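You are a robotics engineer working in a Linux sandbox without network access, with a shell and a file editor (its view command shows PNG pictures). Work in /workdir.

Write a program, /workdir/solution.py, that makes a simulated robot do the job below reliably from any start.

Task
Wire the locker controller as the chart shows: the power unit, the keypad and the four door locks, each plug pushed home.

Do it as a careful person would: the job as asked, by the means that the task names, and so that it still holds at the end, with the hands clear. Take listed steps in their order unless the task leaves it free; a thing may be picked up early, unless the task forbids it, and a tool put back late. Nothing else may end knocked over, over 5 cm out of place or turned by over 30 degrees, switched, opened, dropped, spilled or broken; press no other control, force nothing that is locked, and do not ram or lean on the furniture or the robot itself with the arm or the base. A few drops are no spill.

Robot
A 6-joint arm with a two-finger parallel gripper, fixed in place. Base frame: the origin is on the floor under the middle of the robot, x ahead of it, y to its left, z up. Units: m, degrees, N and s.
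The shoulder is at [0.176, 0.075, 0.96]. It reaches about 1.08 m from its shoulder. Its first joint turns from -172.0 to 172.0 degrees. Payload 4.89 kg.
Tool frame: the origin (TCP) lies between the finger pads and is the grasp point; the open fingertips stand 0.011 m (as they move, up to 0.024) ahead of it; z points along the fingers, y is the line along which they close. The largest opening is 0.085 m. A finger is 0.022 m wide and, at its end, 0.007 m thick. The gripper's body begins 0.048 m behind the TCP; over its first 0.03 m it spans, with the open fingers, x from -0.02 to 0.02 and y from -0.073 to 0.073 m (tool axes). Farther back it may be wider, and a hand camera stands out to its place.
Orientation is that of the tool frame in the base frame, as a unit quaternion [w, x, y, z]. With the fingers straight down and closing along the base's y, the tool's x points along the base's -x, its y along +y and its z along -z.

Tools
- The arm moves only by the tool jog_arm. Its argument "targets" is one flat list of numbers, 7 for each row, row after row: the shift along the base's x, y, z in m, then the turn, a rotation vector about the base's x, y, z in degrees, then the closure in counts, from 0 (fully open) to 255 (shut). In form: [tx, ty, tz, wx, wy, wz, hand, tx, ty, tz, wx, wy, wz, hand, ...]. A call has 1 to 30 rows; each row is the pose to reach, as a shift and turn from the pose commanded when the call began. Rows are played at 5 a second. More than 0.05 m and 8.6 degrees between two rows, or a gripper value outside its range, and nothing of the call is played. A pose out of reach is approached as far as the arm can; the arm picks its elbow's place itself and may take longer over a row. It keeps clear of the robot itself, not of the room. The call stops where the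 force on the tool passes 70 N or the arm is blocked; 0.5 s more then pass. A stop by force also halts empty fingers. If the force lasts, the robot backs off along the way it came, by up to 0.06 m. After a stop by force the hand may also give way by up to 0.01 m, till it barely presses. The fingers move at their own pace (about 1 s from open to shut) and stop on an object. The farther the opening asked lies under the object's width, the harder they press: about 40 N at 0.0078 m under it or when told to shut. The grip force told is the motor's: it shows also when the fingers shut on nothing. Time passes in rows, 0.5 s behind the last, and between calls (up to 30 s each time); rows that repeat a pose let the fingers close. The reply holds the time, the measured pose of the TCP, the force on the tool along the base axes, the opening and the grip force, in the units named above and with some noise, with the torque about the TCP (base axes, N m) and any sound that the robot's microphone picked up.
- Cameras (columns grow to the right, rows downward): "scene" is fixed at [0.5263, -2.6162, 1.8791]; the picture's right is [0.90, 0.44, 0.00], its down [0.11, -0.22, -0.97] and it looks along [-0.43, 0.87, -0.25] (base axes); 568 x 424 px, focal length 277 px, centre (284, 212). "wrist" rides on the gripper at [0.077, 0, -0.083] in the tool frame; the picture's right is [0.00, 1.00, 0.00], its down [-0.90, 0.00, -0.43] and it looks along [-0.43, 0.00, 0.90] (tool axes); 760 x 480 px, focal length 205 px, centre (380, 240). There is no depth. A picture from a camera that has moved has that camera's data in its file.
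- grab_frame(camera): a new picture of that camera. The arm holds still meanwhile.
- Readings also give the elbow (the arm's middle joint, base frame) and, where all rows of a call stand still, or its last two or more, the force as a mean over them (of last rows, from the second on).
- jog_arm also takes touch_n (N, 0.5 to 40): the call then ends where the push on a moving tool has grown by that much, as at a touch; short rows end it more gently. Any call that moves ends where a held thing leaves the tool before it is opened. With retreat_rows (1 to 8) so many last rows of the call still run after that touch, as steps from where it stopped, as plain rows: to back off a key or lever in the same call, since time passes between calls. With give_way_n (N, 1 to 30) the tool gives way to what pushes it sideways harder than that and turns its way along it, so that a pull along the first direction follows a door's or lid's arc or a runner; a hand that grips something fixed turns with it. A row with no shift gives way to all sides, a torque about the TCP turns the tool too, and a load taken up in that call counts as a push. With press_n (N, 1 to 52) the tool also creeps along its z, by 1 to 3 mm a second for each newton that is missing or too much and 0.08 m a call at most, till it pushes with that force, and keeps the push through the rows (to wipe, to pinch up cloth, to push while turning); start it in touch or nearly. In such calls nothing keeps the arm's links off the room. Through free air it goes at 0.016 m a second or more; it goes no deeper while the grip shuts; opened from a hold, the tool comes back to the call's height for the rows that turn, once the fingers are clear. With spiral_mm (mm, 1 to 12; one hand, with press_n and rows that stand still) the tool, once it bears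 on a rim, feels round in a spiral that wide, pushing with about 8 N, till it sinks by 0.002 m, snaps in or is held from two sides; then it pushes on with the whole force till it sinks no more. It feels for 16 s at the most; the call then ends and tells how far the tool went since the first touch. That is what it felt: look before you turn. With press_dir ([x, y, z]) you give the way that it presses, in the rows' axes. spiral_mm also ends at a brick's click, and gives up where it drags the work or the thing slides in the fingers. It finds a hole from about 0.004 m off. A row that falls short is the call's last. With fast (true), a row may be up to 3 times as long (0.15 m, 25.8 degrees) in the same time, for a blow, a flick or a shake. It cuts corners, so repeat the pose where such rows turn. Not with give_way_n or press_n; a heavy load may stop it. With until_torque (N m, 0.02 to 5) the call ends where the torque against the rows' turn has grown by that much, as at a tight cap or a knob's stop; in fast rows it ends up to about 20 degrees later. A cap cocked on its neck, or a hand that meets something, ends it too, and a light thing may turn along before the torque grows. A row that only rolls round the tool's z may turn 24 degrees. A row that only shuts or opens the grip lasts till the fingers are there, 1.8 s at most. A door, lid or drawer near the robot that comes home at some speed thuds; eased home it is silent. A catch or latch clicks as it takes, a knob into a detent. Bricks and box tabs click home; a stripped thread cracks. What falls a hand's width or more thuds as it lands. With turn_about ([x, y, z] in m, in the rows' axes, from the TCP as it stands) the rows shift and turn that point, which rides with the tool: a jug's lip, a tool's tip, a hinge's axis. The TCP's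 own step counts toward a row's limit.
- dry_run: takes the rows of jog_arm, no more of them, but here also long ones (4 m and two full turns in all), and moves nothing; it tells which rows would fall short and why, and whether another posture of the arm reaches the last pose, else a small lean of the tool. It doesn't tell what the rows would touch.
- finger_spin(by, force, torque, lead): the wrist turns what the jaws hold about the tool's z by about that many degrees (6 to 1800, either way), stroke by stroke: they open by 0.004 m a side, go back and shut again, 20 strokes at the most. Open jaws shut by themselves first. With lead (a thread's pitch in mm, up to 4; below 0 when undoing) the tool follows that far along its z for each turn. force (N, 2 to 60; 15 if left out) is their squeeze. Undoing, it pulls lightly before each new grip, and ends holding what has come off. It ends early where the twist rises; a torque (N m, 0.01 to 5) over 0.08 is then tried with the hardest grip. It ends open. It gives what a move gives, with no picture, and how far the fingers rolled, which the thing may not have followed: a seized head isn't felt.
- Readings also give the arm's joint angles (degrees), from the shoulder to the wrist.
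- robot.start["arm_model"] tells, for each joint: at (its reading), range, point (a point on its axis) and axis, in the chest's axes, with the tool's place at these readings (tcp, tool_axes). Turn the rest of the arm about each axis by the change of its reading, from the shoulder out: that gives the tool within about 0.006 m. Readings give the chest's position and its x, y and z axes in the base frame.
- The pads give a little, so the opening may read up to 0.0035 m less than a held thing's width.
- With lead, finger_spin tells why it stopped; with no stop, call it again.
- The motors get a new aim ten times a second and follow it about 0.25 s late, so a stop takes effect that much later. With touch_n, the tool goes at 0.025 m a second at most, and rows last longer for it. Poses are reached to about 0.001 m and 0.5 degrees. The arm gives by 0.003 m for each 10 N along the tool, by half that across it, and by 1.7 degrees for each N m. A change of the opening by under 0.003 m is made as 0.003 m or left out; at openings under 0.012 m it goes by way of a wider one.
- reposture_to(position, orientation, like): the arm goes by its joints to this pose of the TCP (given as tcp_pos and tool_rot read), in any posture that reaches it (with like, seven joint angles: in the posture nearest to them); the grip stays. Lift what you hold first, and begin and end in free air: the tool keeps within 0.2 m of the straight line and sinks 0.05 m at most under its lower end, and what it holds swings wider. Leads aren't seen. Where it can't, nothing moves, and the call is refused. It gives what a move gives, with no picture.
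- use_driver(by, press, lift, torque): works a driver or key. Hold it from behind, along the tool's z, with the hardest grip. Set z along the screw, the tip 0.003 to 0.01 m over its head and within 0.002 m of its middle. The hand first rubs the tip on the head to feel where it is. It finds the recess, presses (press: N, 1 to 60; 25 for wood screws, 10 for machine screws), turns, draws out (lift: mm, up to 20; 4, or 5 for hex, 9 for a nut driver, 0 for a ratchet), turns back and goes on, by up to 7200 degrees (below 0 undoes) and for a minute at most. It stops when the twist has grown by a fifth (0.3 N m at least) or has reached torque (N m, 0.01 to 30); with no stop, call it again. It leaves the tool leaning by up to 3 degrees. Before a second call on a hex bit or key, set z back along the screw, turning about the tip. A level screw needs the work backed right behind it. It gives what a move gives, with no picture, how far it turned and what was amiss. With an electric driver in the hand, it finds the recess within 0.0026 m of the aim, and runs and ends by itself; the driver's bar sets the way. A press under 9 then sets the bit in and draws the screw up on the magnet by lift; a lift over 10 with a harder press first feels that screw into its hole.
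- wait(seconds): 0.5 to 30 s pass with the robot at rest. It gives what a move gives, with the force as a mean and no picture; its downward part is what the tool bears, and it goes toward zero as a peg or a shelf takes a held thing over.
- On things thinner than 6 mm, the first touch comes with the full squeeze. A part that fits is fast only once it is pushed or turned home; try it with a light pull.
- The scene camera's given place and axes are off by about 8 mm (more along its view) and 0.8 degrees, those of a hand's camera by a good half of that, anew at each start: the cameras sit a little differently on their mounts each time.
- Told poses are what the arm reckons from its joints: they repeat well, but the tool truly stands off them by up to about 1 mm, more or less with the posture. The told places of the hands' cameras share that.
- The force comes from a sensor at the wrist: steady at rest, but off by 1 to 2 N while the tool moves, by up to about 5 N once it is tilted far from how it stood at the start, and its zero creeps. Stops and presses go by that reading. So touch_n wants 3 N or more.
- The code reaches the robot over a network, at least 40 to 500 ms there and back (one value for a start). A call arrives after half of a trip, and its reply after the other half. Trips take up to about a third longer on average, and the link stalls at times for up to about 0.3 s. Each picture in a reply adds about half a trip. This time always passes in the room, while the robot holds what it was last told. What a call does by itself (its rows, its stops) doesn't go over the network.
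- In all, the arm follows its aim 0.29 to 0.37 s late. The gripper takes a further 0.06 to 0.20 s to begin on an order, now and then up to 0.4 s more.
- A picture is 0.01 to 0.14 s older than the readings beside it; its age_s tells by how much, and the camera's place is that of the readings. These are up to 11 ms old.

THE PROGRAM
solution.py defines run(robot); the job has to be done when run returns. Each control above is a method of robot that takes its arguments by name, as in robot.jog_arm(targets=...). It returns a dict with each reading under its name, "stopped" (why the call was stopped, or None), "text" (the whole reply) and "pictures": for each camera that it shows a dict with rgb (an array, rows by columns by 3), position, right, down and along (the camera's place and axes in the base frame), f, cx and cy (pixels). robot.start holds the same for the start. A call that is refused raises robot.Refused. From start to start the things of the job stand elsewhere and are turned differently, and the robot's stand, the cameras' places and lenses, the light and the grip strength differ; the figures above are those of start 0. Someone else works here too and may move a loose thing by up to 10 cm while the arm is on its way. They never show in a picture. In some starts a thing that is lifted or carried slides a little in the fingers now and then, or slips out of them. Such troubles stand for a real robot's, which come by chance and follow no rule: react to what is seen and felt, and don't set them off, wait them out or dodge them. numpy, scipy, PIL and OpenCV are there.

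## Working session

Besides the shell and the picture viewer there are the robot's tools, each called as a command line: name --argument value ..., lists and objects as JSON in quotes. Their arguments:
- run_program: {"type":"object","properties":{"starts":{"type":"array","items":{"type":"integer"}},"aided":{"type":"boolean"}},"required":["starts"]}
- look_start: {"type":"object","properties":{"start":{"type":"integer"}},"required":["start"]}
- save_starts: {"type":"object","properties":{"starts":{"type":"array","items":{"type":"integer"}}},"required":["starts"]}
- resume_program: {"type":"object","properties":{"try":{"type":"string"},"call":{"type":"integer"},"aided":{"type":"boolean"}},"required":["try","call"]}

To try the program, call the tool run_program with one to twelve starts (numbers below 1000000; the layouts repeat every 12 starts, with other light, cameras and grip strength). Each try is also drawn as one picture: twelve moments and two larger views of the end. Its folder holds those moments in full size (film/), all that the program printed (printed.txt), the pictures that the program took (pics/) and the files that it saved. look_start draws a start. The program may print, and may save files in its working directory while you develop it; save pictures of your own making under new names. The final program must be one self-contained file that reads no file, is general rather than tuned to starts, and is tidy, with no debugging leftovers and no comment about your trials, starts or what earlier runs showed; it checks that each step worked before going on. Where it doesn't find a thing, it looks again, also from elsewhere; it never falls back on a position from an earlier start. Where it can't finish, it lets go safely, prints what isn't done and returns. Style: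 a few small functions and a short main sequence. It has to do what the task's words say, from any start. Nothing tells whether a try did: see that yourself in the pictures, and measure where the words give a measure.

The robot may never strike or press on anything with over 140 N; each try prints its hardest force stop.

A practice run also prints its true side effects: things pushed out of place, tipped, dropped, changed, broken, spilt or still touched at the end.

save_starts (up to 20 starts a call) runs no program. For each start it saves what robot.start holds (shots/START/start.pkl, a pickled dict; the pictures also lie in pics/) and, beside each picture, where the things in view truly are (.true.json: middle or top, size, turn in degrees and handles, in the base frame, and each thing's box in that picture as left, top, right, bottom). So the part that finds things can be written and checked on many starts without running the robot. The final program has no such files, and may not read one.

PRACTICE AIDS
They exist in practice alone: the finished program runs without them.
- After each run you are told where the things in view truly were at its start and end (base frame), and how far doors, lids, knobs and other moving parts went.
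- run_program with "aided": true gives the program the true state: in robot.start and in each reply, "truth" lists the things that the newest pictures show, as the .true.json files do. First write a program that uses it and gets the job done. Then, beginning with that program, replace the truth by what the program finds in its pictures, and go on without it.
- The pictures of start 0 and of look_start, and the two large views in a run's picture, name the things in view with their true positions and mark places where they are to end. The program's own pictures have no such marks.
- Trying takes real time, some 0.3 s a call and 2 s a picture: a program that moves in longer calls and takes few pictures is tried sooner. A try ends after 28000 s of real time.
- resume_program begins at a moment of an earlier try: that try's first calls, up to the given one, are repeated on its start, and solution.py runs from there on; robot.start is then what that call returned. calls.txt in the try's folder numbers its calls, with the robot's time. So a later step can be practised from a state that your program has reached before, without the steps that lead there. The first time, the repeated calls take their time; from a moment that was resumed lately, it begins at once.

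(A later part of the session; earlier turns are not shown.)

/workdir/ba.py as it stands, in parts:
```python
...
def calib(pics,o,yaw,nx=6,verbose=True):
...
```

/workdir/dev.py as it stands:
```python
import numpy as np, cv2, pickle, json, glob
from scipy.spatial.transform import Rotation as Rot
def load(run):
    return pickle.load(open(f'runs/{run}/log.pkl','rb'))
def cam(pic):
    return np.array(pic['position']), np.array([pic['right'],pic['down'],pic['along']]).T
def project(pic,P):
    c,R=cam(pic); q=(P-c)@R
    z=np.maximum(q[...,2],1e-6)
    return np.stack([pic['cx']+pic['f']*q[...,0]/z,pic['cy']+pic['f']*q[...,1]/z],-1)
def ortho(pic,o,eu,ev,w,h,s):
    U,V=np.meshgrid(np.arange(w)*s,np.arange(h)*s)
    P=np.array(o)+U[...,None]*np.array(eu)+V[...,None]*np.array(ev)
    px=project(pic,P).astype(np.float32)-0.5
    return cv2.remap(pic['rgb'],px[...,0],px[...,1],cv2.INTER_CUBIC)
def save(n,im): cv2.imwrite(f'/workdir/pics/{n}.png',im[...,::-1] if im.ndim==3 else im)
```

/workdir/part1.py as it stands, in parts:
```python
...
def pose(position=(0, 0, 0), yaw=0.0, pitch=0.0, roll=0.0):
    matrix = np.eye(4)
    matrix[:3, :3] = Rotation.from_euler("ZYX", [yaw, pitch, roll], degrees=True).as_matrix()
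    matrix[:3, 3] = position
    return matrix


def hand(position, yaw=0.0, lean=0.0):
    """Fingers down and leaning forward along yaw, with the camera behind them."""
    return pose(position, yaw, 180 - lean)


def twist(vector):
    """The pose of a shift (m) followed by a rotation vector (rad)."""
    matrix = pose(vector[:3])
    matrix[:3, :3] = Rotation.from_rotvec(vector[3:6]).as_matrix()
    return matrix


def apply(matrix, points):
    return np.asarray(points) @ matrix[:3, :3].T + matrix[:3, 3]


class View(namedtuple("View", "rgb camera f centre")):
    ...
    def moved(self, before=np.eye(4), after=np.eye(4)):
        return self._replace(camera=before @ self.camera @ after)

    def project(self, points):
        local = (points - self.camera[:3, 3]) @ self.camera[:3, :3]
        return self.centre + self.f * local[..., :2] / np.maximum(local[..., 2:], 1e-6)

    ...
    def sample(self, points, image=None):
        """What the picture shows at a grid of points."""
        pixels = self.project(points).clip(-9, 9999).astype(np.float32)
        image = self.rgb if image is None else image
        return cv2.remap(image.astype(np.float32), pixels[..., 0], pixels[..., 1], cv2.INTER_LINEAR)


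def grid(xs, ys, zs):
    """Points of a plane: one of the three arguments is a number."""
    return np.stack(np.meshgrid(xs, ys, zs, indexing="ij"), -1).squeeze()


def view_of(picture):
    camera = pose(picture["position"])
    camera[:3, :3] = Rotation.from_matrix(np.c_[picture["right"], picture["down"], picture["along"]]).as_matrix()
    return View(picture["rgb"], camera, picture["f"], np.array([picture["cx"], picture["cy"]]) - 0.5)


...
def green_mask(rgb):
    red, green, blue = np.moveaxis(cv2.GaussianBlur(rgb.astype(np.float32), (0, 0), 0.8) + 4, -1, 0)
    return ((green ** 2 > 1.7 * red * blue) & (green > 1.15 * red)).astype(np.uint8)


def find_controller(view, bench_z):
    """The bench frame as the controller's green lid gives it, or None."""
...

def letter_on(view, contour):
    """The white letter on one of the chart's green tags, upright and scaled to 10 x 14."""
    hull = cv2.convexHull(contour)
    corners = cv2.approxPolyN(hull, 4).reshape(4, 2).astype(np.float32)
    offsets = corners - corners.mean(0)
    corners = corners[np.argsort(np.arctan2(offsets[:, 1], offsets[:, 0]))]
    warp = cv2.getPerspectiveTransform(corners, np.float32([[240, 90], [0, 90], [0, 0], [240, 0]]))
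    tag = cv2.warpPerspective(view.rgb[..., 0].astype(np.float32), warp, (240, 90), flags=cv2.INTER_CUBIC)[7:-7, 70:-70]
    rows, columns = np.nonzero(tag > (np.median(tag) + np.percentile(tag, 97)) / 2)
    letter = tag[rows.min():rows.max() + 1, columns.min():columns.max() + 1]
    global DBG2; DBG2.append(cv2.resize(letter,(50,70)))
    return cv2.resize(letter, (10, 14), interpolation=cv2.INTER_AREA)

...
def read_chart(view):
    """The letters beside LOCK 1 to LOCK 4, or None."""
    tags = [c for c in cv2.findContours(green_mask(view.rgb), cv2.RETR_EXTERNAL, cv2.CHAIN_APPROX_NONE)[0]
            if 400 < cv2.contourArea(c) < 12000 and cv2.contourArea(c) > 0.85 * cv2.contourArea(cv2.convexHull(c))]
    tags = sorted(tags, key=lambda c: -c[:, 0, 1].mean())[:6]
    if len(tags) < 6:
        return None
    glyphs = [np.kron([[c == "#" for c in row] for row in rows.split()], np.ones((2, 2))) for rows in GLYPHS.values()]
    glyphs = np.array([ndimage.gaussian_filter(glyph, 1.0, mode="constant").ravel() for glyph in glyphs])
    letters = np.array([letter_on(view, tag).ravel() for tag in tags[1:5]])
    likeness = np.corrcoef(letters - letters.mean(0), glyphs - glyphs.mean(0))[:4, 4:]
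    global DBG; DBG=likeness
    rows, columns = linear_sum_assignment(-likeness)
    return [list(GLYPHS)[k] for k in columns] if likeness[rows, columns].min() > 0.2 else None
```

```bash
cd /workdir; cat > t2.py <<'EOF'
import part1; from part1 import *
from dev import load,save
import ba,pickle
def stretch(T):
    z=T[:3,2]; W=T[:3,3]-0.2421*z-[0.06,0,0.96]
    q1=np.arctan2(W[1],W[0])-np.arcsin(0.134/np.hypot(W[0],W[1])); l=np.array([-np.sin(q1),np.cos(q1),0]); a=np.cross(z,l); a/=np.linalg.norm(a)
    return np.linalg.norm(W-0.134*l-0.1*a)
cols={}; CAL={}
for i in range(12):
    if i==6: continue
    L=load(f'009_start{i}'); pics=[l[1]['pictures']['wrist'] for l in L[:14]]; V=[view_of(p) for p in pics]
    B=find_controller(V[1],0.74); yaw=np.degrees(np.arctan2(B[1,0],B[0,0])); yaw=45*np.sign(yaw)
    x,z,_,_=ba.calib(pics[2:8],B[:2,3]-0.01*B[:2,0],yaw,verbose=False); CAL[i]=x,B
    out=[]
    for y,ths in ((-0.39,(30,40,45,50,55)),(-0.275,(0,15,30))):
        for th in ths:
            T=np.radians(th); h=0.004+0.0235*np.cos(T)+0.011*np.sin(T)-0.0075; back=0.002+0.0185*np.sin(T)
            out.append(stretch(B@hand([-0.014-back+0.008,y,0.032+h],0,th)))
    print(i,np.round(B[:2,3],3),round(z,4),np.round(out,3),read_chart(V[8]),np.round(part1.DBG[[0,1,2,3],[1,3,0,2]],2),np.round(part1.DBG[[0,1],[3,1]],2))
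    for k in (10,11,12):
        v=V[k].moved(after=twist(x)); Bv=v.moved(np.linalg.inv(B))
        tab=np.median(Bv.sample(grid(np.arange(-0.22,-0.04,0.004),Bv.camera[1,3]+np.arange(-0.2,0.2,0.004),0.)).reshape(-1,3),0)
        for t in L[k][1]['truth']:
            if t['name'].endswith('plug'):
                p=np.array(t['centre'][:2]+[0.755]); px=v.project(p)
                if 20<px[0]<740 and 10<px[1]<230:
                    c=v.sample(grid(p[0]+np.arange(-3,4)*1e-3,p[1]+np.arange(-3,4)*1e-3,0.755)).mean((0,1))
                    cols.setdefault(t['name'],[]).append(np.log((c+8)/(tab+8)))
    print('    table',tab)
for n,c in cols.items(): print(n,len(c),np.round(np.median(c,0),2),np.round(np.min(c,0),2),np.round(np.max(c,0),2))
pickle.dump(CAL,open('cal.pkl','wb'))
D=part1.DBG2; save('m',np.vstack([np.hstack(D[k::4]) for k in range(4)]).clip(0,255).astype(np.uint8))
EOF
python3 t2.py
```

```text
Traceback (most recent call last):
  File "/workdir/t2.py", line 19, in <module>
    print(i,np.round(B[:2,3],3),round(z,4),np.round(out,3),read_chart(V[8]),np.round(part1.DBG[[0,1,2,3],[1,3,0,2]],2),np.round(part1.DBG[[0,1],[3,1]],2))
                                                                                     ^^^^^^^^^
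AttributeError: module 'part1' has no attribute 'DBG'. Did you mean: 'DBG2'?
```

```bash
cd /workdir; python3 - <<'EOF'
import part1; from part1 import *
from dev import load,save
for i in (0,5):
    v=view_of(load(f'009_start{i}')[8][1]['pictures']['wrist'])
    print([(int(cv2.contourArea(c)),round(cv2.contourArea(c)/max(1,cv2.contourArea(cv2.convexHull(c))),2),c[:,0].mean(0).astype(int).tolist()) for c in cv2.findContours(green_mask(v.rgb), cv2.RETR_EXTERNAL, cv2.CHAIN_APPROX_NONE)[0] if cv2.contourArea(c)>30])
EOF
```

```text
[(206, 0.25, [330, 239]), (773, 0.81, [327, 215]), (1059, 0.95, [322, 189]), (1236, 0.96, [317, 161]), (1459, 0.96, [312, 129]), (1728, 0.96, [306, 94])]
[(130, 0.5, [388, 233]), (153, 0.32, [342, 231]), (1328, 0.8, [363, 203]), (1943, 0.96, [364, 169]), (2421, 0.97, [365, 129]), (3044, 0.97, [366, 83]), (3834, 0.97, [368, 31])]
```

```bash
cd /workdir; sed -i 's/> 0.85 \* cv2.contourArea(cv2.convexHull/> 0.6 * cv2.contourArea(cv2.convexHull/' part1.py; python3 t2.py
```

```text
Traceback (most recent call last):
  File "/workdir/t2.py", line 19, in <module>
    print(i,np.round(B[:2,3],3),round(z,4),np.round(out,3),read_chart(V[8]),np.round(part1.DBG[[0,1,2,3],[1,3,0,2]],2),np.round(part1.DBG[[0,1],[3,1]],2))
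                                                                                     ^^^^^^^^^
AttributeError: module 'part1' has no attribute 'DBG'. Did you mean: 'DBG2'?
```

```bash
cd /workdir; python3 - <<'EOF'
import part1; from part1 import *
from dev import load,save
T=[]
for i in (0,1,5,8):
    v=view_of(load(f'009_start{i}')[8][1]['pictures']['wrist'])
    T.append(np.hstack([v.rgb[:270,250:480],np.dstack([green_mask(v.rgb)[:270,250:480]*255]*3)]))
    print([(int(cv2.contourArea(c)),round(cv2.contourArea(c)/max(1,cv2.contourArea(cv2.convexHull(c))),2)) for c in cv2.findContours(green_mask(v.rgb), cv2.RETR_EXTERNAL, cv2.CHAIN_APPROX_NONE)[0] if cv2.contourArea(c)>30])
save('m',np.hstack(T))
EOF
grep -n "tags" part1.py
```

```text
[(206, 0.25), (773, 0.81), (1059, 0.95), (1236, 0.96), (1459, 0.96), (1728, 0.96)]
[(1152, 0.98), (1368, 0.97), (1619, 0.97), (1939, 0.97), (2353, 0.97), (2866, 0.97)]
[(130, 0.5), (153, 0.32), (1328, 0.8), (1943, 0.96), (2421, 0.97), (3044, 0.97), (3834, 0.97)]
[(1598, 0.96), (1911, 0.96), (2283, 0.97), (2770, 0.97), (3412, 0.97), (4200, 0.97)]
177:    """The white letter on one of the chart's green tags, upright and scaled to 10 x 14."""
192:    tags = [c for c in cv2.findContours(green_mask(view.rgb), cv2.RETR_EXTERNAL, cv2.CHAIN_APPROX_NONE)[0]
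194:    tags = sorted(tags, key=lambda c: -c[:, 0, 1].mean())[:6]
195:    if len(tags) < 6:
199:    letters = np.array([letter_on(view, tag).ravel() for tag in tags[1:5]])
```

View /workdir/pics/m.png

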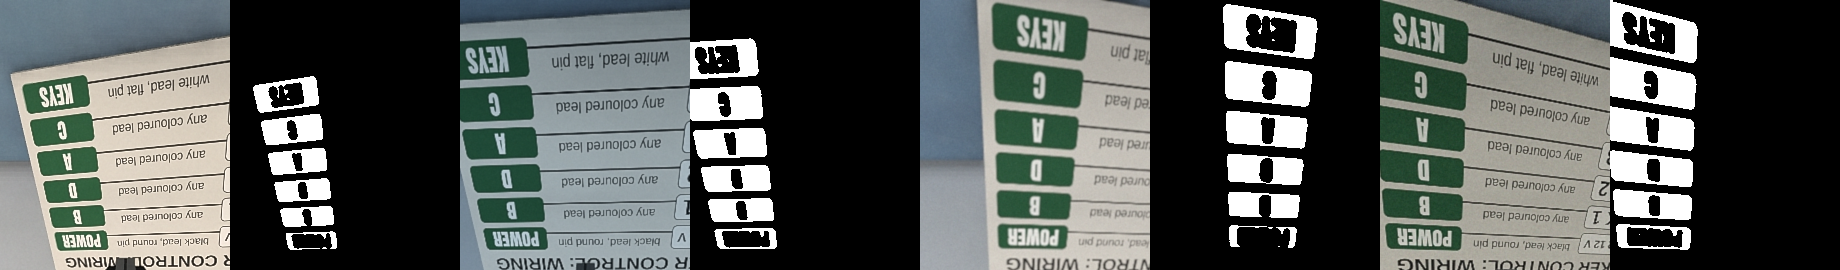

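```bash
cd /workdir; python3 - <<'EOF'
s=open('part1.py').read()
a=s.index('    tags = [c for c in cv2.findContours(green_mask(view.rgb)'); b=s.index('    glyphs = [np.kron')
s=s[:a]+'''    count, labels, stats, middles = cv2.connectedComponentsWithStats(green_mask(view.rgb))
    tags = []
    for k in sorted(range(1, count), key=lambda k: -middles[k, 1]):
        if 400 < stats[k, 4] < 12000:
            hull = cv2.convexHull(cv2.findNonZero((labels == k).astype(np.uint8)))
            print(round(stats[k, 4] / cv2.contourArea(hull),2),end=' ')
            if 0.77 < stats[k, 4] / cv2.contourArea(hull) < 0.97:
                tags.append(hull)
    if len(tags) != 4:
        return None
'''+s[b:]
s=s.replace("tags[1:5]","tags").replace("def letter_on(view, contour)","def letter_on(view, hull)").replace("    hull = cv2.convexHull(contour)\n","")
open('part1.py','w').write(s)
EOF
python3 t2.py
```

```text
0.89 0.89 0.91 0.91 0.63 0 [0.804 0.166] 0.7903 [0.84  0.823 0.816 0.811 0.808 0.828 0.783 0.745] ['B', 'D', 'A', 'C'] [0.52 0.62 0.62 0.8 ] [ 0.07 -0.2 ]
    table [119.37256 137.08154 149.46729]
0.44 0.9 0.9 0.91 0.92 0.66 1 [0.809 0.169] 0.791 [0.845 0.827 0.821 0.816 0.813 0.833 0.788 0.75 ] ['B', 'D', 'A', 'C'] [0.53 0.74 0.79 0.85] [0.44 0.03]
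    table [ 73.375    97.94336 122.08008]
0.89 0.89 0.9 0.9 0.62 2 [0.806 0.241] 0.7905 [0.823 0.804 0.797 0.791 0.789 0.827 0.777 0.735] ['B', 'D', 'A', 'C'] [0.53 0.69 0.72 0.82] [0.41 0.  ]
    table [ 84.521484 107.       133.14648 ]
0.89 0.9 0.9 0.9 0.64 3 [0.807 0.237] 0.7892 [0.833 0.813 0.806 0.801 0.799 0.832 0.784 0.742] ['B', 'D', 'A', 'C'] [0.39 0.77 0.64 0.86] [ 0.27 -0.15]
    table [ 92.      107.      119.12109]
0.47 0.93 0.92 0.93 0.93 0.71 4 [0.771 0.208] 0.7902 [0.795 0.776 0.769 0.764 0.761 0.791 0.743 0.702] ['B', 'D', 'A', 'C'] [0.55 0.71 0.75 0.82] [ 0.35 -0.03]
    table [103.34375 132.42627 156.15479]
0.87 0.87 0.88 0.9 0.61 5 [0.738 0.238] 0.7895 [0.76  0.74  0.733 0.728 0.725 0.761 0.711 0.669] ['B', 'D', 'A', 'C'] [0.59 0.74 0.71 0.89] [ 0.41 -0.18]
    table [104.8125  125.18994 144.95703]
0.46 0.93 0.9 0.92 0.92 0.67 7 [0.808 0.241] 0.7911 [0.829 0.81  0.803 0.798 0.795 0.831 0.781 0.74 ] ['B', 'D', 'A', 'C'] [0.57 0.7  0.74 0.82] [ 0.31 -0.2 ]
    table [ 99.58008 125.78613 149.03906]
0.45 0.9 0.9 0.91 0.91 0.68 8 [ 0.63  -0.492] 0.7902 [0.593 0.568 0.559 0.553 0.551 0.667 0.601 0.547] ['B', 'D', 'A', 'C'] [0.6  0.8  0.75 0.77] [ 0.4  -0.09]
    table [ 93.50342 110.68262 123.26514]
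0.89 0.91 0.9 0.91 0.62 9 [0.774 0.142] 0.7903 [0.812 0.794 0.788 0.783 0.78  0.796 0.752 0.714] ['B', 'D', 'A', 'C'] [0.68 0.79 0.8  0.85] [0.27 0.06]
    table [100.203125 116.73242  134.10156 ]
0.45 0.9 0.9 0.91 0.92 0.68 10 [0.773 0.212] 0.7902 [0.798 0.78  0.773 0.768 0.765 0.795 0.747 0.706] ['B', 'D', 'A', 'C'] [0.43 0.54 0.74 0.77] [ 0.38 -0.03]
    table [ 87.575195 105.46875  125.35156 ]
0.44 0.89 0.9 0.9 0.91 0.64 11 [0.732 0.239] 0.7898 [0.753 0.734 0.727 0.722 0.719 0.754 0.705 0.663] ['B', 'D', 'A', 'C'] [0.58 0.78 0.75 0.85] [ 0.44 -0.07]
    table [ 87.5     107.3125  125.74902]
black plug 50 [-0.75 -0.9  -0.98] [-0.89 -1.04 -1.12] [-0.55 -0.71 -0.8 ]
white plug 53 [0.68 0.52 0.36] [0.58 0.41 0.27] [0.76 0.59 0.44]
red plug 44 [ 0.51 -0.57 -0.78] [ 0.44 -0.74 -0.98] [ 0.6  -0.26 -0.43]
yellow plug 25 [ 0.67  0.31 -0.96] [ 0.61  0.25 -1.09] [ 0.76  0.41 -0.48]
green plug 39 [-0.47  0.04 -0.5 ] [-0.65 -0.06 -0.63] [-0.21  0.13 -0.33]
blue plug 31 [-0.37 -0.18  0.2 ] [-0.67 -0.33  0.1 ] [-0.17 -0.06  0.26]
```

```bash
cd /workdir; sed -i '/print(round(stats/d' part1.py; cat > part2.py <<'EOF'


# ---------------------------------------------------------------- plugs

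# Each lead's look against the bench top: log red/green, log blue/green, half the log brightness.
TINTS = {"black": (0.15, -0.08, -0.44), "white": (0.16, -0.16, 0.22), "red": (1.08, -0.21, -0.16),
         "yellow": (0.36, -1.27, -0.02), "green": (-0.51, -0.54, -0.18), "blue": (-0.21, 0.40, -0.09)}
PINS = {"round": (0.009, 0.0045, 0.0045), "square": (0.012, 0.012, 0.0085), "flat": (0.008, 0.012, 0.005)}
BODY = np.array([0.028, 0.016, 0.015])
TAIL = -0.025

Plug = namedtuple("Plug", "colour pose score")


def kind_of(colour):
    return {"black": "round", "white": "flat"}.get(colour, "square")


def box(size, middle=(0, 0, 0)):
    return np.array(list(itertools.product((-0.5, 0.5), repeat=3))) * size + middle


def ring(x, radius):
    return [(x, radius * np.cos(angle), radius * np.sin(angle)) for angle in np.arange(8) * np.pi / 4]


def tinted(view):
    """The view with each pixel's tint against the bench top around it."""
    logs = np.log(cv2.GaussianBlur(view.rgb.astype(np.float32), (0, 0), 0.6) + 8)
    tints = logs @ np.float32([[1, 0, 1 / 6], [-1, -1, 1 / 6], [0, 1, 1 / 6]])
    coarse = cv2.resize(tints, None, fx=0.125, fy=0.125, interpolation=cv2.INTER_AREA)
    rays = view.rays(grid(np.arange(4, tints.shape[0], 8), np.arange(4, tints.shape[1], 8), 0)[..., 1::-1])
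    hits = view.camera[:3, 3] + rays * view.camera[2, 3] / np.maximum(-rays[..., 2:], 1e-6)
    bench = (hits[..., 0] > -0.29) & (hits[..., 0] < -0.01) & (abs(hits[..., 1]) < 0.6)
    bench[30:] = False
    usual = np.median(coarse[bench] if bench.any() else coarse.reshape(-1, 3), axis=0)
    bare = (bench & (np.linalg.norm(coarse - usual, axis=-1) < 0.12)).astype(np.float32)[..., None]
    local = (ndimage.gaussian_filter(coarse * bare, (5, 5, 0)) + 0.02 * usual) / (
        ndimage.gaussian_filter(bare, (5, 5, 0)) + 0.02)
    return view._replace(rgb=tints - cv2.resize(local, tints.shape[1::-1]))


def share(tints, colour):
    """How much of a pixel has this colour, from 0 to 1."""
    axis = np.float32(TINTS[colour])
    along = tints @ axis / (axis @ axis)
    across = np.linalg.norm(tints - along[..., None] * axis, axis=-1) / np.linalg.norm(axis)
    return np.clip((along - 0.3) / 0.4, 0, 1) * np.clip(3.5 - 5 * across / np.maximum(along, 0.8), 0, 1)


def outside(view, points, pixels):
    """How far pixels lie outside the outline of a convex body, in pixels."""
    corners = view.project(points)
    corners = corners[cv2.convexHull(corners.astype(np.float32), returnPoints=False).ravel()]
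    edges = np.roll(corners, -1, axis=0) - corners
    normals = edges[:, ::-1] * (1, -1) / (np.linalg.norm(edges, axis=1, keepdims=True) + 1e-9)
    return (pixels @ normals.T - (corners * normals).sum(1)).max(1)


def outline(view, plug_pose, pixels):
    """Distances of pixels from a plug's body and from its strain relief."""
    scale = view.f / ((plug_pose[:3, 3] - view.camera[:3, 3]) @ view.camera[:3, 2])
    body = outside(view, apply(plug_pose, box(BODY - 0.002)), pixels) - 0.0008 * scale
    relief = outside(view, apply(plug_pose, ring(-BODY[0] / 2, 0.0045) + ring(TAIL, 0.0027)), pixels)
    return body, relief


def patch(view, colour, plug_pose, half_width):
    """The pixels that tell where a plug lies, and their share of its colour."""
    region = apply(plug_pose, box((0.048, 2 * half_width, BODY[2] + 0.004), (-0.002, 0, 0)))
    corners = view.project(region)
    low = np.clip(corners.min(0), 0, view.rgb.shape[1::-1]).astype(int)
    high = np.clip(corners.max(0), 0, view.rgb.shape[1::-1]).astype(int)
    pixels = np.mgrid[low[0]:high[0], low[1]:high[1]].reshape(2, -1).T
    pin = PINS[kind_of(colour)]
    on_pin = outside(view, apply(plug_pose, box(pin, ((BODY[0] + pin[0]) / 2, 0, 0))), pixels) < 0.5
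    on_cord = outside(view, apply(plug_pose, ring(TAIL, 0.003) + ring(TAIL - 0.02, 0.009)), pixels) < 0
    keep = (outside(view, region, pixels) < 0) & ~on_cord
    if colour in ("white", "black"):
        keep &= ~(on_pin & (outline(view, plug_pose, pixels)[0] > -0.5)) | (colour == "black")
    pixels = pixels[keep]
    return pixels, share(view.rgb[pixels[:, 1], pixels[:, 0]], colour)


def fit_plug(views, colour, guess, spread, half_width=0.015, rounds=2):
    """Fits a plug's outline to tinted views. spread: how far off the guess may be (x, y, z, roll, pitch, yaw)."""
    spread = np.array(spread)
    free, change = np.flatnonzero(spread), np.zeros(6)

    def misfits(values):
        change[free] = values
        drawn = [np.minimum(*outline(view, guess @ twist(change), pixels)) for view, (pixels, _) in zip(views, patches)]
        return np.concatenate([0.5 - 0.5 * np.tanh(distance / 0.9) - seen for distance, (_, seen) in zip(drawn, patches)]
                              + [0.7 * values / spread[free]])

    for _ in range(rounds):
        patches = [patch(view, colour, guess @ twist(change), half_width) for view in views]
        if min(len(seen) for _, seen in patches) < 40:
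            return Plug(colour, guess, 0.0)
        fit = least_squares(misfits, change[free], x_scale=spread[free], loss="soft_l1", f_scale=0.4, max_nfev=12)
        errors = misfits(fit.x)[:-len(free)]
    seen = np.concatenate([seen for _, seen in patches])
    drawn = errors + seen
    return Plug(colour, guess @ twist(change), np.minimum(drawn, seen).sum() / np.maximum(drawn, seen).sum())


def cord_behind(view, colour, plug_pose):
    """How well a cord of the plug's colour leaves from its tail, from 0 to 1."""
    points = apply(plug_pose, grid(np.arange(TAIL - 0.012, TAIL, 0.001), np.arange(-0.005, 0.0051, 0.001), -0.001))
    return share(view.sample(points), colour).max(1).mean()


def lying_plug(view, colour, spot):
    """The plug of this colour that lies flat on the bench at about this spot."""
    along, across = np.arange(-0.013, 0.0131, 0.002), np.arange(-0.007, 0.0071, 0.002)

    def filled(yaw):
        guess = pose([*spot, BODY[2] / 2], yaw)
        return share(view.sample(apply(guess, grid(along, across, 0.003))), colour).mean()

    yaw = max(range(0, 180, 10), key=filled)
    fits = [fit_plug([view], colour, pose([*spot, BODY[2] / 2], yaw + turn), (0.01, 0.01, 0, 0, 0, 0.5))
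            for turn in (0, 180)]
    return max(fits, key=lambda plug: plug.score + 0.25 * cord_behind(view, colour, plug.pose))


def in_sight(view, points):
    """Whether points show in the picture, clear of the shut fingers."""
    column, row = np.moveaxis(view.project(points), -1, 0)
    return (column > 12) & (column < 748) & (row > 10) & (row < 236 + 0.4 * np.maximum(abs(column - 380) - 50, 0))


def find_plugs(view, colour, middle, radius):
    """The loose plugs of one colour within radius of middle, in a tinted view."""
    step = 0.002
    span = np.arange(-radius, radius, step)
    points = grid(middle[0] + span, middle[1] + span, 0.010)
    seen = share(view.sample(points), colour) * (in_sight(view, points) & (points[..., 0] < -0.012))
    blobs = ndimage.gaussian_filter(seen, 0.005 / step) - ndimage.gaussian_filter(seen, 0.018 / step)
    peaks = np.argwhere((blobs == ndimage.maximum_filter(blobs, 11)) & (blobs > 0.36))
    peaks = sorted(peaks, key=lambda peak: -blobs[tuple(peak)])[:4]
    plugs = [lying_plug(view, colour, points[tuple(peak)][:2]) for peak in peaks]
    return [plug for plug in plugs if plug.score > 0.5]
EOF
cat > t3.py <<'EOF'
exec(open('part1.py').read()+open('part2.py').read())
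from dev import load,save
import pickle,time
CAL=pickle.load(open('cal.pkl','rb')); err={}; t0=time.time()
for i,(x,B) in CAL.items():
    L=load(f'009_start{i}'); Bi=np.linalg.inv(B)
    for k in (10,11,12):
        v=tinted(view_of(L[k][1]['pictures']['wrist']).moved(Bi,twist(x)))
        truth=[(t['name'].split()[0],apply(Bi,t['centre']),t['yaw']+90-np.degrees(np.arctan2(B[1,0],B[0,0]))) for t in L[k][1]['truth'] if t['name'].endswith('plug')]
        for c in TINTS:
            P=find_plugs(v,c,v.camera[:2,3],0.26); used=set()
            for p in P:
                m=[(np.linalg.norm(t[1][:2]-p.pose[:2,3]),j) for j,t in enumerate(truth) if t[0]==c]
                if not m or min(m)[0]>0.01: print('false',i,k,c,np.round(p.pose[:2,3],3),round(p.score,2)); continue
                j=min(m)[1]; used.add(j); t=truth[j]; e=apply(np.linalg.inv(p.pose),t[1])*1000; dy=(np.degrees(np.arctan2(p.pose[1,0],p.pose[0,0]))-t[2]+180)%360-180
                err.setdefault(c,[]).append([e[0],e[1],dy,p.score])
                if abs(dy)>6: print('yaw',i,k,c,np.round(t[1],3),round(dy),round(p.score,2))
            for j,t in enumerate(truth):
                if t[0]==c and j not in used and abs(t[1][:2]-v.camera[:2,3]).max()<0.24 and in_sight(v,t[1]): print('miss',i,k,c,np.round(t[1],3),v.project(t[1]).round())
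for c,e in err.items(): print(c,len(e),np.round(np.median(e,0),2),np.round(np.percentile(e,3,axis=0),2),np.round(np.percentile(e,97,axis=0),2))
print(time.time()-t0)
EOF
python3 t3.py
```

```text
false 3 10 blue [-0.141 -0.117] 0.9
false 3 11 blue [-0.141 -0.118] 0.87
false 4 11 white [-0.239  0.117] 0.62
false 5 11 white [-0.239  0.077] 0.58
false 5 12 blue [-0.224  0.049] 0.86
miss 5 12 blue [-0.222  0.059  0.007] [153.  11.]
false 11 11 white [-0.241 -0.125] 0.6
false 11 11 white [-0.241 -0.126] 0.6
white 40 [-1.82  0.15 -0.26  0.87] [-5.16 -1.3  -2.3   0.72] [1.78 1.96 3.14 0.91]
yellow 19 [ 2.77 -0.05 -0.06  0.91] [ 0.62 -0.95 -1.01  0.82] [5.18 0.41 2.26 0.94]
green 31 [2.5  0.3  0.07 0.91] [ 1.04 -0.94 -0.97  0.79] [7.44 1.13 1.22 0.93]
blue 29 [ 2.43 -0.45  0.19  0.89] [ 0.72 -1.49 -0.56  0.78] [7.88 1.24 2.39 0.93]
black 36 [ 0.24  0.04 -0.12  0.89] [-1.33 -1.8  -1.55  0.72] [2.12 0.8  1.3  0.92]
red 36 [ 2.25  0.03 -0.2   0.92] [ 0.45 -1.15 -1.87  0.81] [5.61 1.02 1.37 0.94]
20.3592848777771
```

```bash
cd /workdir && ls && cat part1.py
```

```text
ba.py
base0.py
cal.pkl
dev.py
fr.py
kin.py
mont.py
part1.py
part2.py
pics
runs
shots
so.py
solution.py
start0
t1.py
t2.py
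t3.py
"""Wires the locker controller as its chart shows.

Work is done in the bench frame: the origin is on the bench top under the middle of the
controller's front, x points into the sockets, y to the left, z up. Poses are 4x4 matrices.
A plug's frame sits in the middle of its body, with x toward its pin.
"""
import itertools
from collections import namedtuple

import cv2
import numpy as np
from scipy import ndimage
from scipy.optimize import least_squares, linear_sum_assignment
from scipy.spatial.transform import Rotation

# The equipment, in m. Socket offsets only centre the search for each socket.
SOCKETS = {
    "power unit": (0.39, "round"), "lock 1": (0.275, "square"), "lock 2": (0.185, "square"),
    "POWER": (0.10, "round"), "A": (0.06, "square"), "B": (0.02, "square"),
    "C": (-0.02, "square"), "D": (-0.06, "square"), "KEYS": (-0.10, "flat"),
    "lock 3": (-0.185, "square"), "lock 4": (-0.275, "square"), "keypad": (-0.39, "flat"),
}
MOUTH = {"round": (0.0062, 0.0062), "square": (0.0128, 0.0092), "flat": (0.0132, 0.0057)}
SOCKET_HEIGHT, DEVICE_HEIGHT = 0.032, 0.050
LID = (0.076, 0.246)
BENCH_HEIGHTS = (0.74, 0.70, 0.78, 0.66, 0.82, 0.86, 0.90)


# ---------------------------------------------------------------- geometry

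def pose(position=(0, 0, 0), yaw=0.0, pitch=0.0, roll=0.0):
    matrix = np.eye(4)
    matrix[:3, :3] = Rotation.from_euler("ZYX", [yaw, pitch, roll], degrees=True).as_matrix()
    matrix[:3, 3] = position
    return matrix


def hand(position, yaw=0.0, lean=0.0):
    """Fingers down and leaning forward along yaw, with the camera behind them."""
    return pose(position, yaw, 180 - lean)


def twist(vector):
    """The pose of a shift (m) followed by a rotation vector (rad)."""
    matrix = pose(vector[:3])
    matrix[:3, :3] = Rotation.from_rotvec(vector[3:6]).as_matrix()
    return matrix


def apply(matrix, points):
    return np.asarray(points) @ matrix[:3, :3].T + matrix[:3, 3]


class View(namedtuple("View", "rgb camera f centre")):
    """A picture with its camera's pose."""

    def moved(self, before=np.eye(4), after=np.eye(4)):
        return self._replace(camera=before @ self.camera @ after)

    def project(self, points):
        local = (points - self.camera[:3, 3]) @ self.camera[:3, :3]
        return self.centre + self.f * local[..., :2] / np.maximum(local[..., 2:], 1e-6)

    def rays(self, pixels):
        local = np.insert((pixels - self.centre) / self.f, 2, 1.0, axis=-1)
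        return local / np.linalg.norm(local, axis=-1, keepdims=True) @ self.camera[:3, :3].T

    def sample(self, points, image=None):
        """What the picture shows at a grid of points."""
        pixels = self.project(points).clip(-9, 9999).astype(np.float32)
        image = self.rgb if image is None else image
        return cv2.remap(image.astype(np.float32), pixels[..., 0], pixels[..., 1], cv2.INTER_LINEAR)


def grid(xs, ys, zs):
    """Points of a plane: one of the three arguments is a number."""
    return np.stack(np.meshgrid(xs, ys, zs, indexing="ij"), -1).squeeze()


def view_of(picture):
    camera = pose(picture["position"])
    camera[:3, :3] = Rotation.from_matrix(np.c_[picture["right"], picture["down"], picture["along"]]).as_matrix()
    return View(picture["rgb"], camera, picture["f"], np.array([picture["cx"], picture["cy"]]) - 0.5)


# ---------------------------------------------------------------- devices and chart

def green_mask(rgb):
    red, green, blue = np.moveaxis(cv2.GaussianBlur(rgb.astype(np.float32), (0, 0), 0.8) + 4, -1, 0)
    return ((green ** 2 > 1.7 * red * blue) & (green > 1.15 * red)).astype(np.uint8)


def find_controller(view, bench_z):
    """The bench frame as the controller's green lid gives it, or None."""
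    step = 0.002
    points = grid(np.arange(-0.6, 1.3, step), np.arange(-1.3, 1.3, step), bench_z + DEVICE_HEIGHT)
    mask = cv2.morphologyEx(green_mask(view.sample(points)), cv2.MORPH_CLOSE, np.ones((5, 5)))
    found = []
    for contour in cv2.findContours(mask, cv2.RETR_EXTERNAL, cv2.CHAIN_APPROX_NONE)[0]:
        corners = points[0, 0, :2] + step * cv2.boxPoints(cv2.minAreaRect(contour))[:, ::-1]
        short, long = sorted(np.diff(corners[:3], axis=0), key=np.linalg.norm)
        misfit = 2 * abs(np.linalg.norm(short) - LID[0]) + abs(np.linalg.norm(long) - LID[1])
        if misfit < 0.06:
            middle = corners.mean(0)
            inward = short / np.linalg.norm(short) * np.sign(short @ middle)
            front = middle - inward * (LID[0] / 2 + 0.003)
            found.append((misfit, pose([*front, bench_z], np.degrees(np.arctan2(inward[1], inward[0])))))
    return min(found, key=lambda item: item[0])[1] if found else None


def socket_template(kind, dark_face, step):
    y, z = np.meshgrid(np.arange(-0.011, 0.0111, step), np.arange(-0.008, 0.0081, step), indexing="ij")
    width, height = MOUTH[kind]
    outside = np.hypot(y, z) - width / 2 if kind == "round" else np.maximum(abs(y) - width / 2, abs(z) - height / 2)
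    shade = np.where(outside < 0, 0.0, np.where(outside < 0.001, 1.0, 0.07 if dark_face else 0.85))
    return ndimage.gaussian_filter(shade, 0.0005 / step).astype(np.float32)


def spot_socket(view, name, guess, reach):
    """The pixel of a socket's middle, looked for within reach of guess, or None."""
    step = 0.00025
    ray = guess - view.camera[:3, 3]
    pixel = view.project(guess)
    if np.linalg.norm(ray) > 0.27 or ray[0] < 0.5 * np.linalg.norm(ray) or not (
            40 < pixel[0] < 720 and 25 < pixel[1] < 232 + 0.3 * max(abs(pixel[0] - 380) - 50, 0)):
        return None
    kind = SOCKETS[name][1]
    template = socket_template(kind, name.isupper() or name == "keypad", step)
    ys, zs = (guess[k] + np.arange(-reach - half, reach + half, step) for k, half in ((1, 0.011), (2, 0.008)))
    face = cv2.GaussianBlur(view.sample(grid(guess[0], ys, zs)).mean(-1), (0, 0), 1.0)
    score = cv2.matchTemplate(face, template, cv2.TM_CCOEFF_NORMED)
    peak = np.unravel_index(score.argmax(), score.shape)
    if score[peak] < 0.6 or min(peak) < 2 or min(np.subtract(score.shape, peak)) < 3:
        return None
    row, column = np.add(ndimage.center_of_mass(np.maximum(score - 0.85 * score[peak], 0)),
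                         np.subtract(template.shape, 1) / 2)
    return view.project(np.array([guess[0], ys[0] + row * step, zs[0] + column * step]))


def adjust(views, sockets, mount, reach):
    """Refines the sockets' places together with the way the camera sits on its mount."""
    sightings = []
    for index, view in enumerate(views):
        for number, name in enumerate(SOCKETS):
            pixel = spot_socket(view.moved(after=twist(mount)), name, sockets[number], reach)
            if pixel is not None:
                sightings.append((index, number, *pixel))
    sightings = np.array(sightings).reshape(-1, 4)
    which_view, which_socket = sightings[:, :2].astype(int).T

    def errors(unknowns):
        places = unknowns[6:].reshape(-1, 3)
        pixels = np.array([view.moved(after=twist(unknowns[:6])).project(places) for view in views])
        return np.r_[(pixels[which_view, which_socket] - sightings[:, 2:]).ravel(),
                     20 * unknowns[:6], 2 * (places - sockets).ravel()]

    fit = least_squares(errors, np.r_[mount, sockets.ravel()], loss="soft_l1", f_scale=0.3, x_scale=0.001)
    misses = np.linalg.norm(fit.fun[:2 * len(sightings)].reshape(-1, 2), axis=1)
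    support = np.bincount(which_socket[misses < 1.0], minlength=len(SOCKETS))
    global DBG; DBG=(misses,sightings)
    return fit.x[6:].reshape(-1, 3), fit.x[:6], support


def row_frame(sockets):
    """The bench frame that a row of sockets gives."""
    slope, offset = np.polyfit(sockets[:, 1], sockets[:, 0], 1)
    middle = sockets[[name.isupper() for name in SOCKETS]].mean(0)
    return pose([offset + slope * middle[1], middle[1], sockets[:, 2].mean() - SOCKET_HEIGHT],
                -np.degrees(np.arctan(slope)))


GLYPHS = {"A": ".###. .###. ##.## ##.## ##### ##### ##.##", "B": "####. ##.## ##.## ####. ##.## ##.## #####",
          "C": ".###. ##.## ##.## ##... ##.## ##.## .###.", "D": "####. ##.## ##.## ##.## ##.## ##.## ####."}


def letter_on(view, hull):
    """The white letter on one of the chart's green tags, upright and scaled to 10 x 14."""
    corners = cv2.approxPolyN(hull, 4).reshape(4, 2).astype(np.float32)
    offsets = corners - corners.mean(0)
    corners = corners[np.argsort(np.arctan2(offsets[:, 1], offsets[:, 0]))]
    warp = cv2.getPerspectiveTransform(corners, np.float32([[240, 90], [0, 90], [0, 0], [240, 0]]))
    tag = cv2.warpPerspective(view.rgb[..., 0].astype(np.float32), warp, (240, 90), flags=cv2.INTER_CUBIC)[7:-7, 70:-70]
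    rows, columns = np.nonzero(tag > (np.median(tag) + np.percentile(tag, 97)) / 2)
    letter = tag[rows.min():rows.max() + 1, columns.min():columns.max() + 1]
    global DBG2; DBG2.append(cv2.resize(letter,(50,70)))
    return cv2.resize(letter, (10, 14), interpolation=cv2.INTER_AREA)

DBG2=[]
def read_chart(view):
    """The letters beside LOCK 1 to LOCK 4, or None."""
    count, labels, stats, middles = cv2.connectedComponentsWithStats(green_mask(view.rgb))
    tags = []
    for k in sorted(range(1, count), key=lambda k: -middles[k, 1]):
        if 400 < stats[k, 4] < 12000:
            hull = cv2.convexHull(cv2.findNonZero((labels == k).astype(np.uint8)))
            if 0.77 < stats[k, 4] / cv2.contourArea(hull) < 0.97:
                tags.append(hull)
    if len(tags) != 4:
        return None
    glyphs = [np.kron([[c == "#" for c in row] for row in rows.split()], np.ones((2, 2))) for rows in GLYPHS.values()]
    glyphs = np.array([ndimage.gaussian_filter(glyph, 1.0, mode="constant").ravel() for glyph in glyphs])
    letters = np.array([letter_on(view, tag).ravel() for tag in tags])
    likeness = np.corrcoef(letters - letters.mean(0), glyphs - glyphs.mean(0))[:4, 4:]
    global DBG; DBG=likeness
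    rows, columns = linear_sum_assignment(-likeness)
    return [list(GLYPHS)[k] for k in columns] if likeness[rows, columns].min() > 0.2 else None
```

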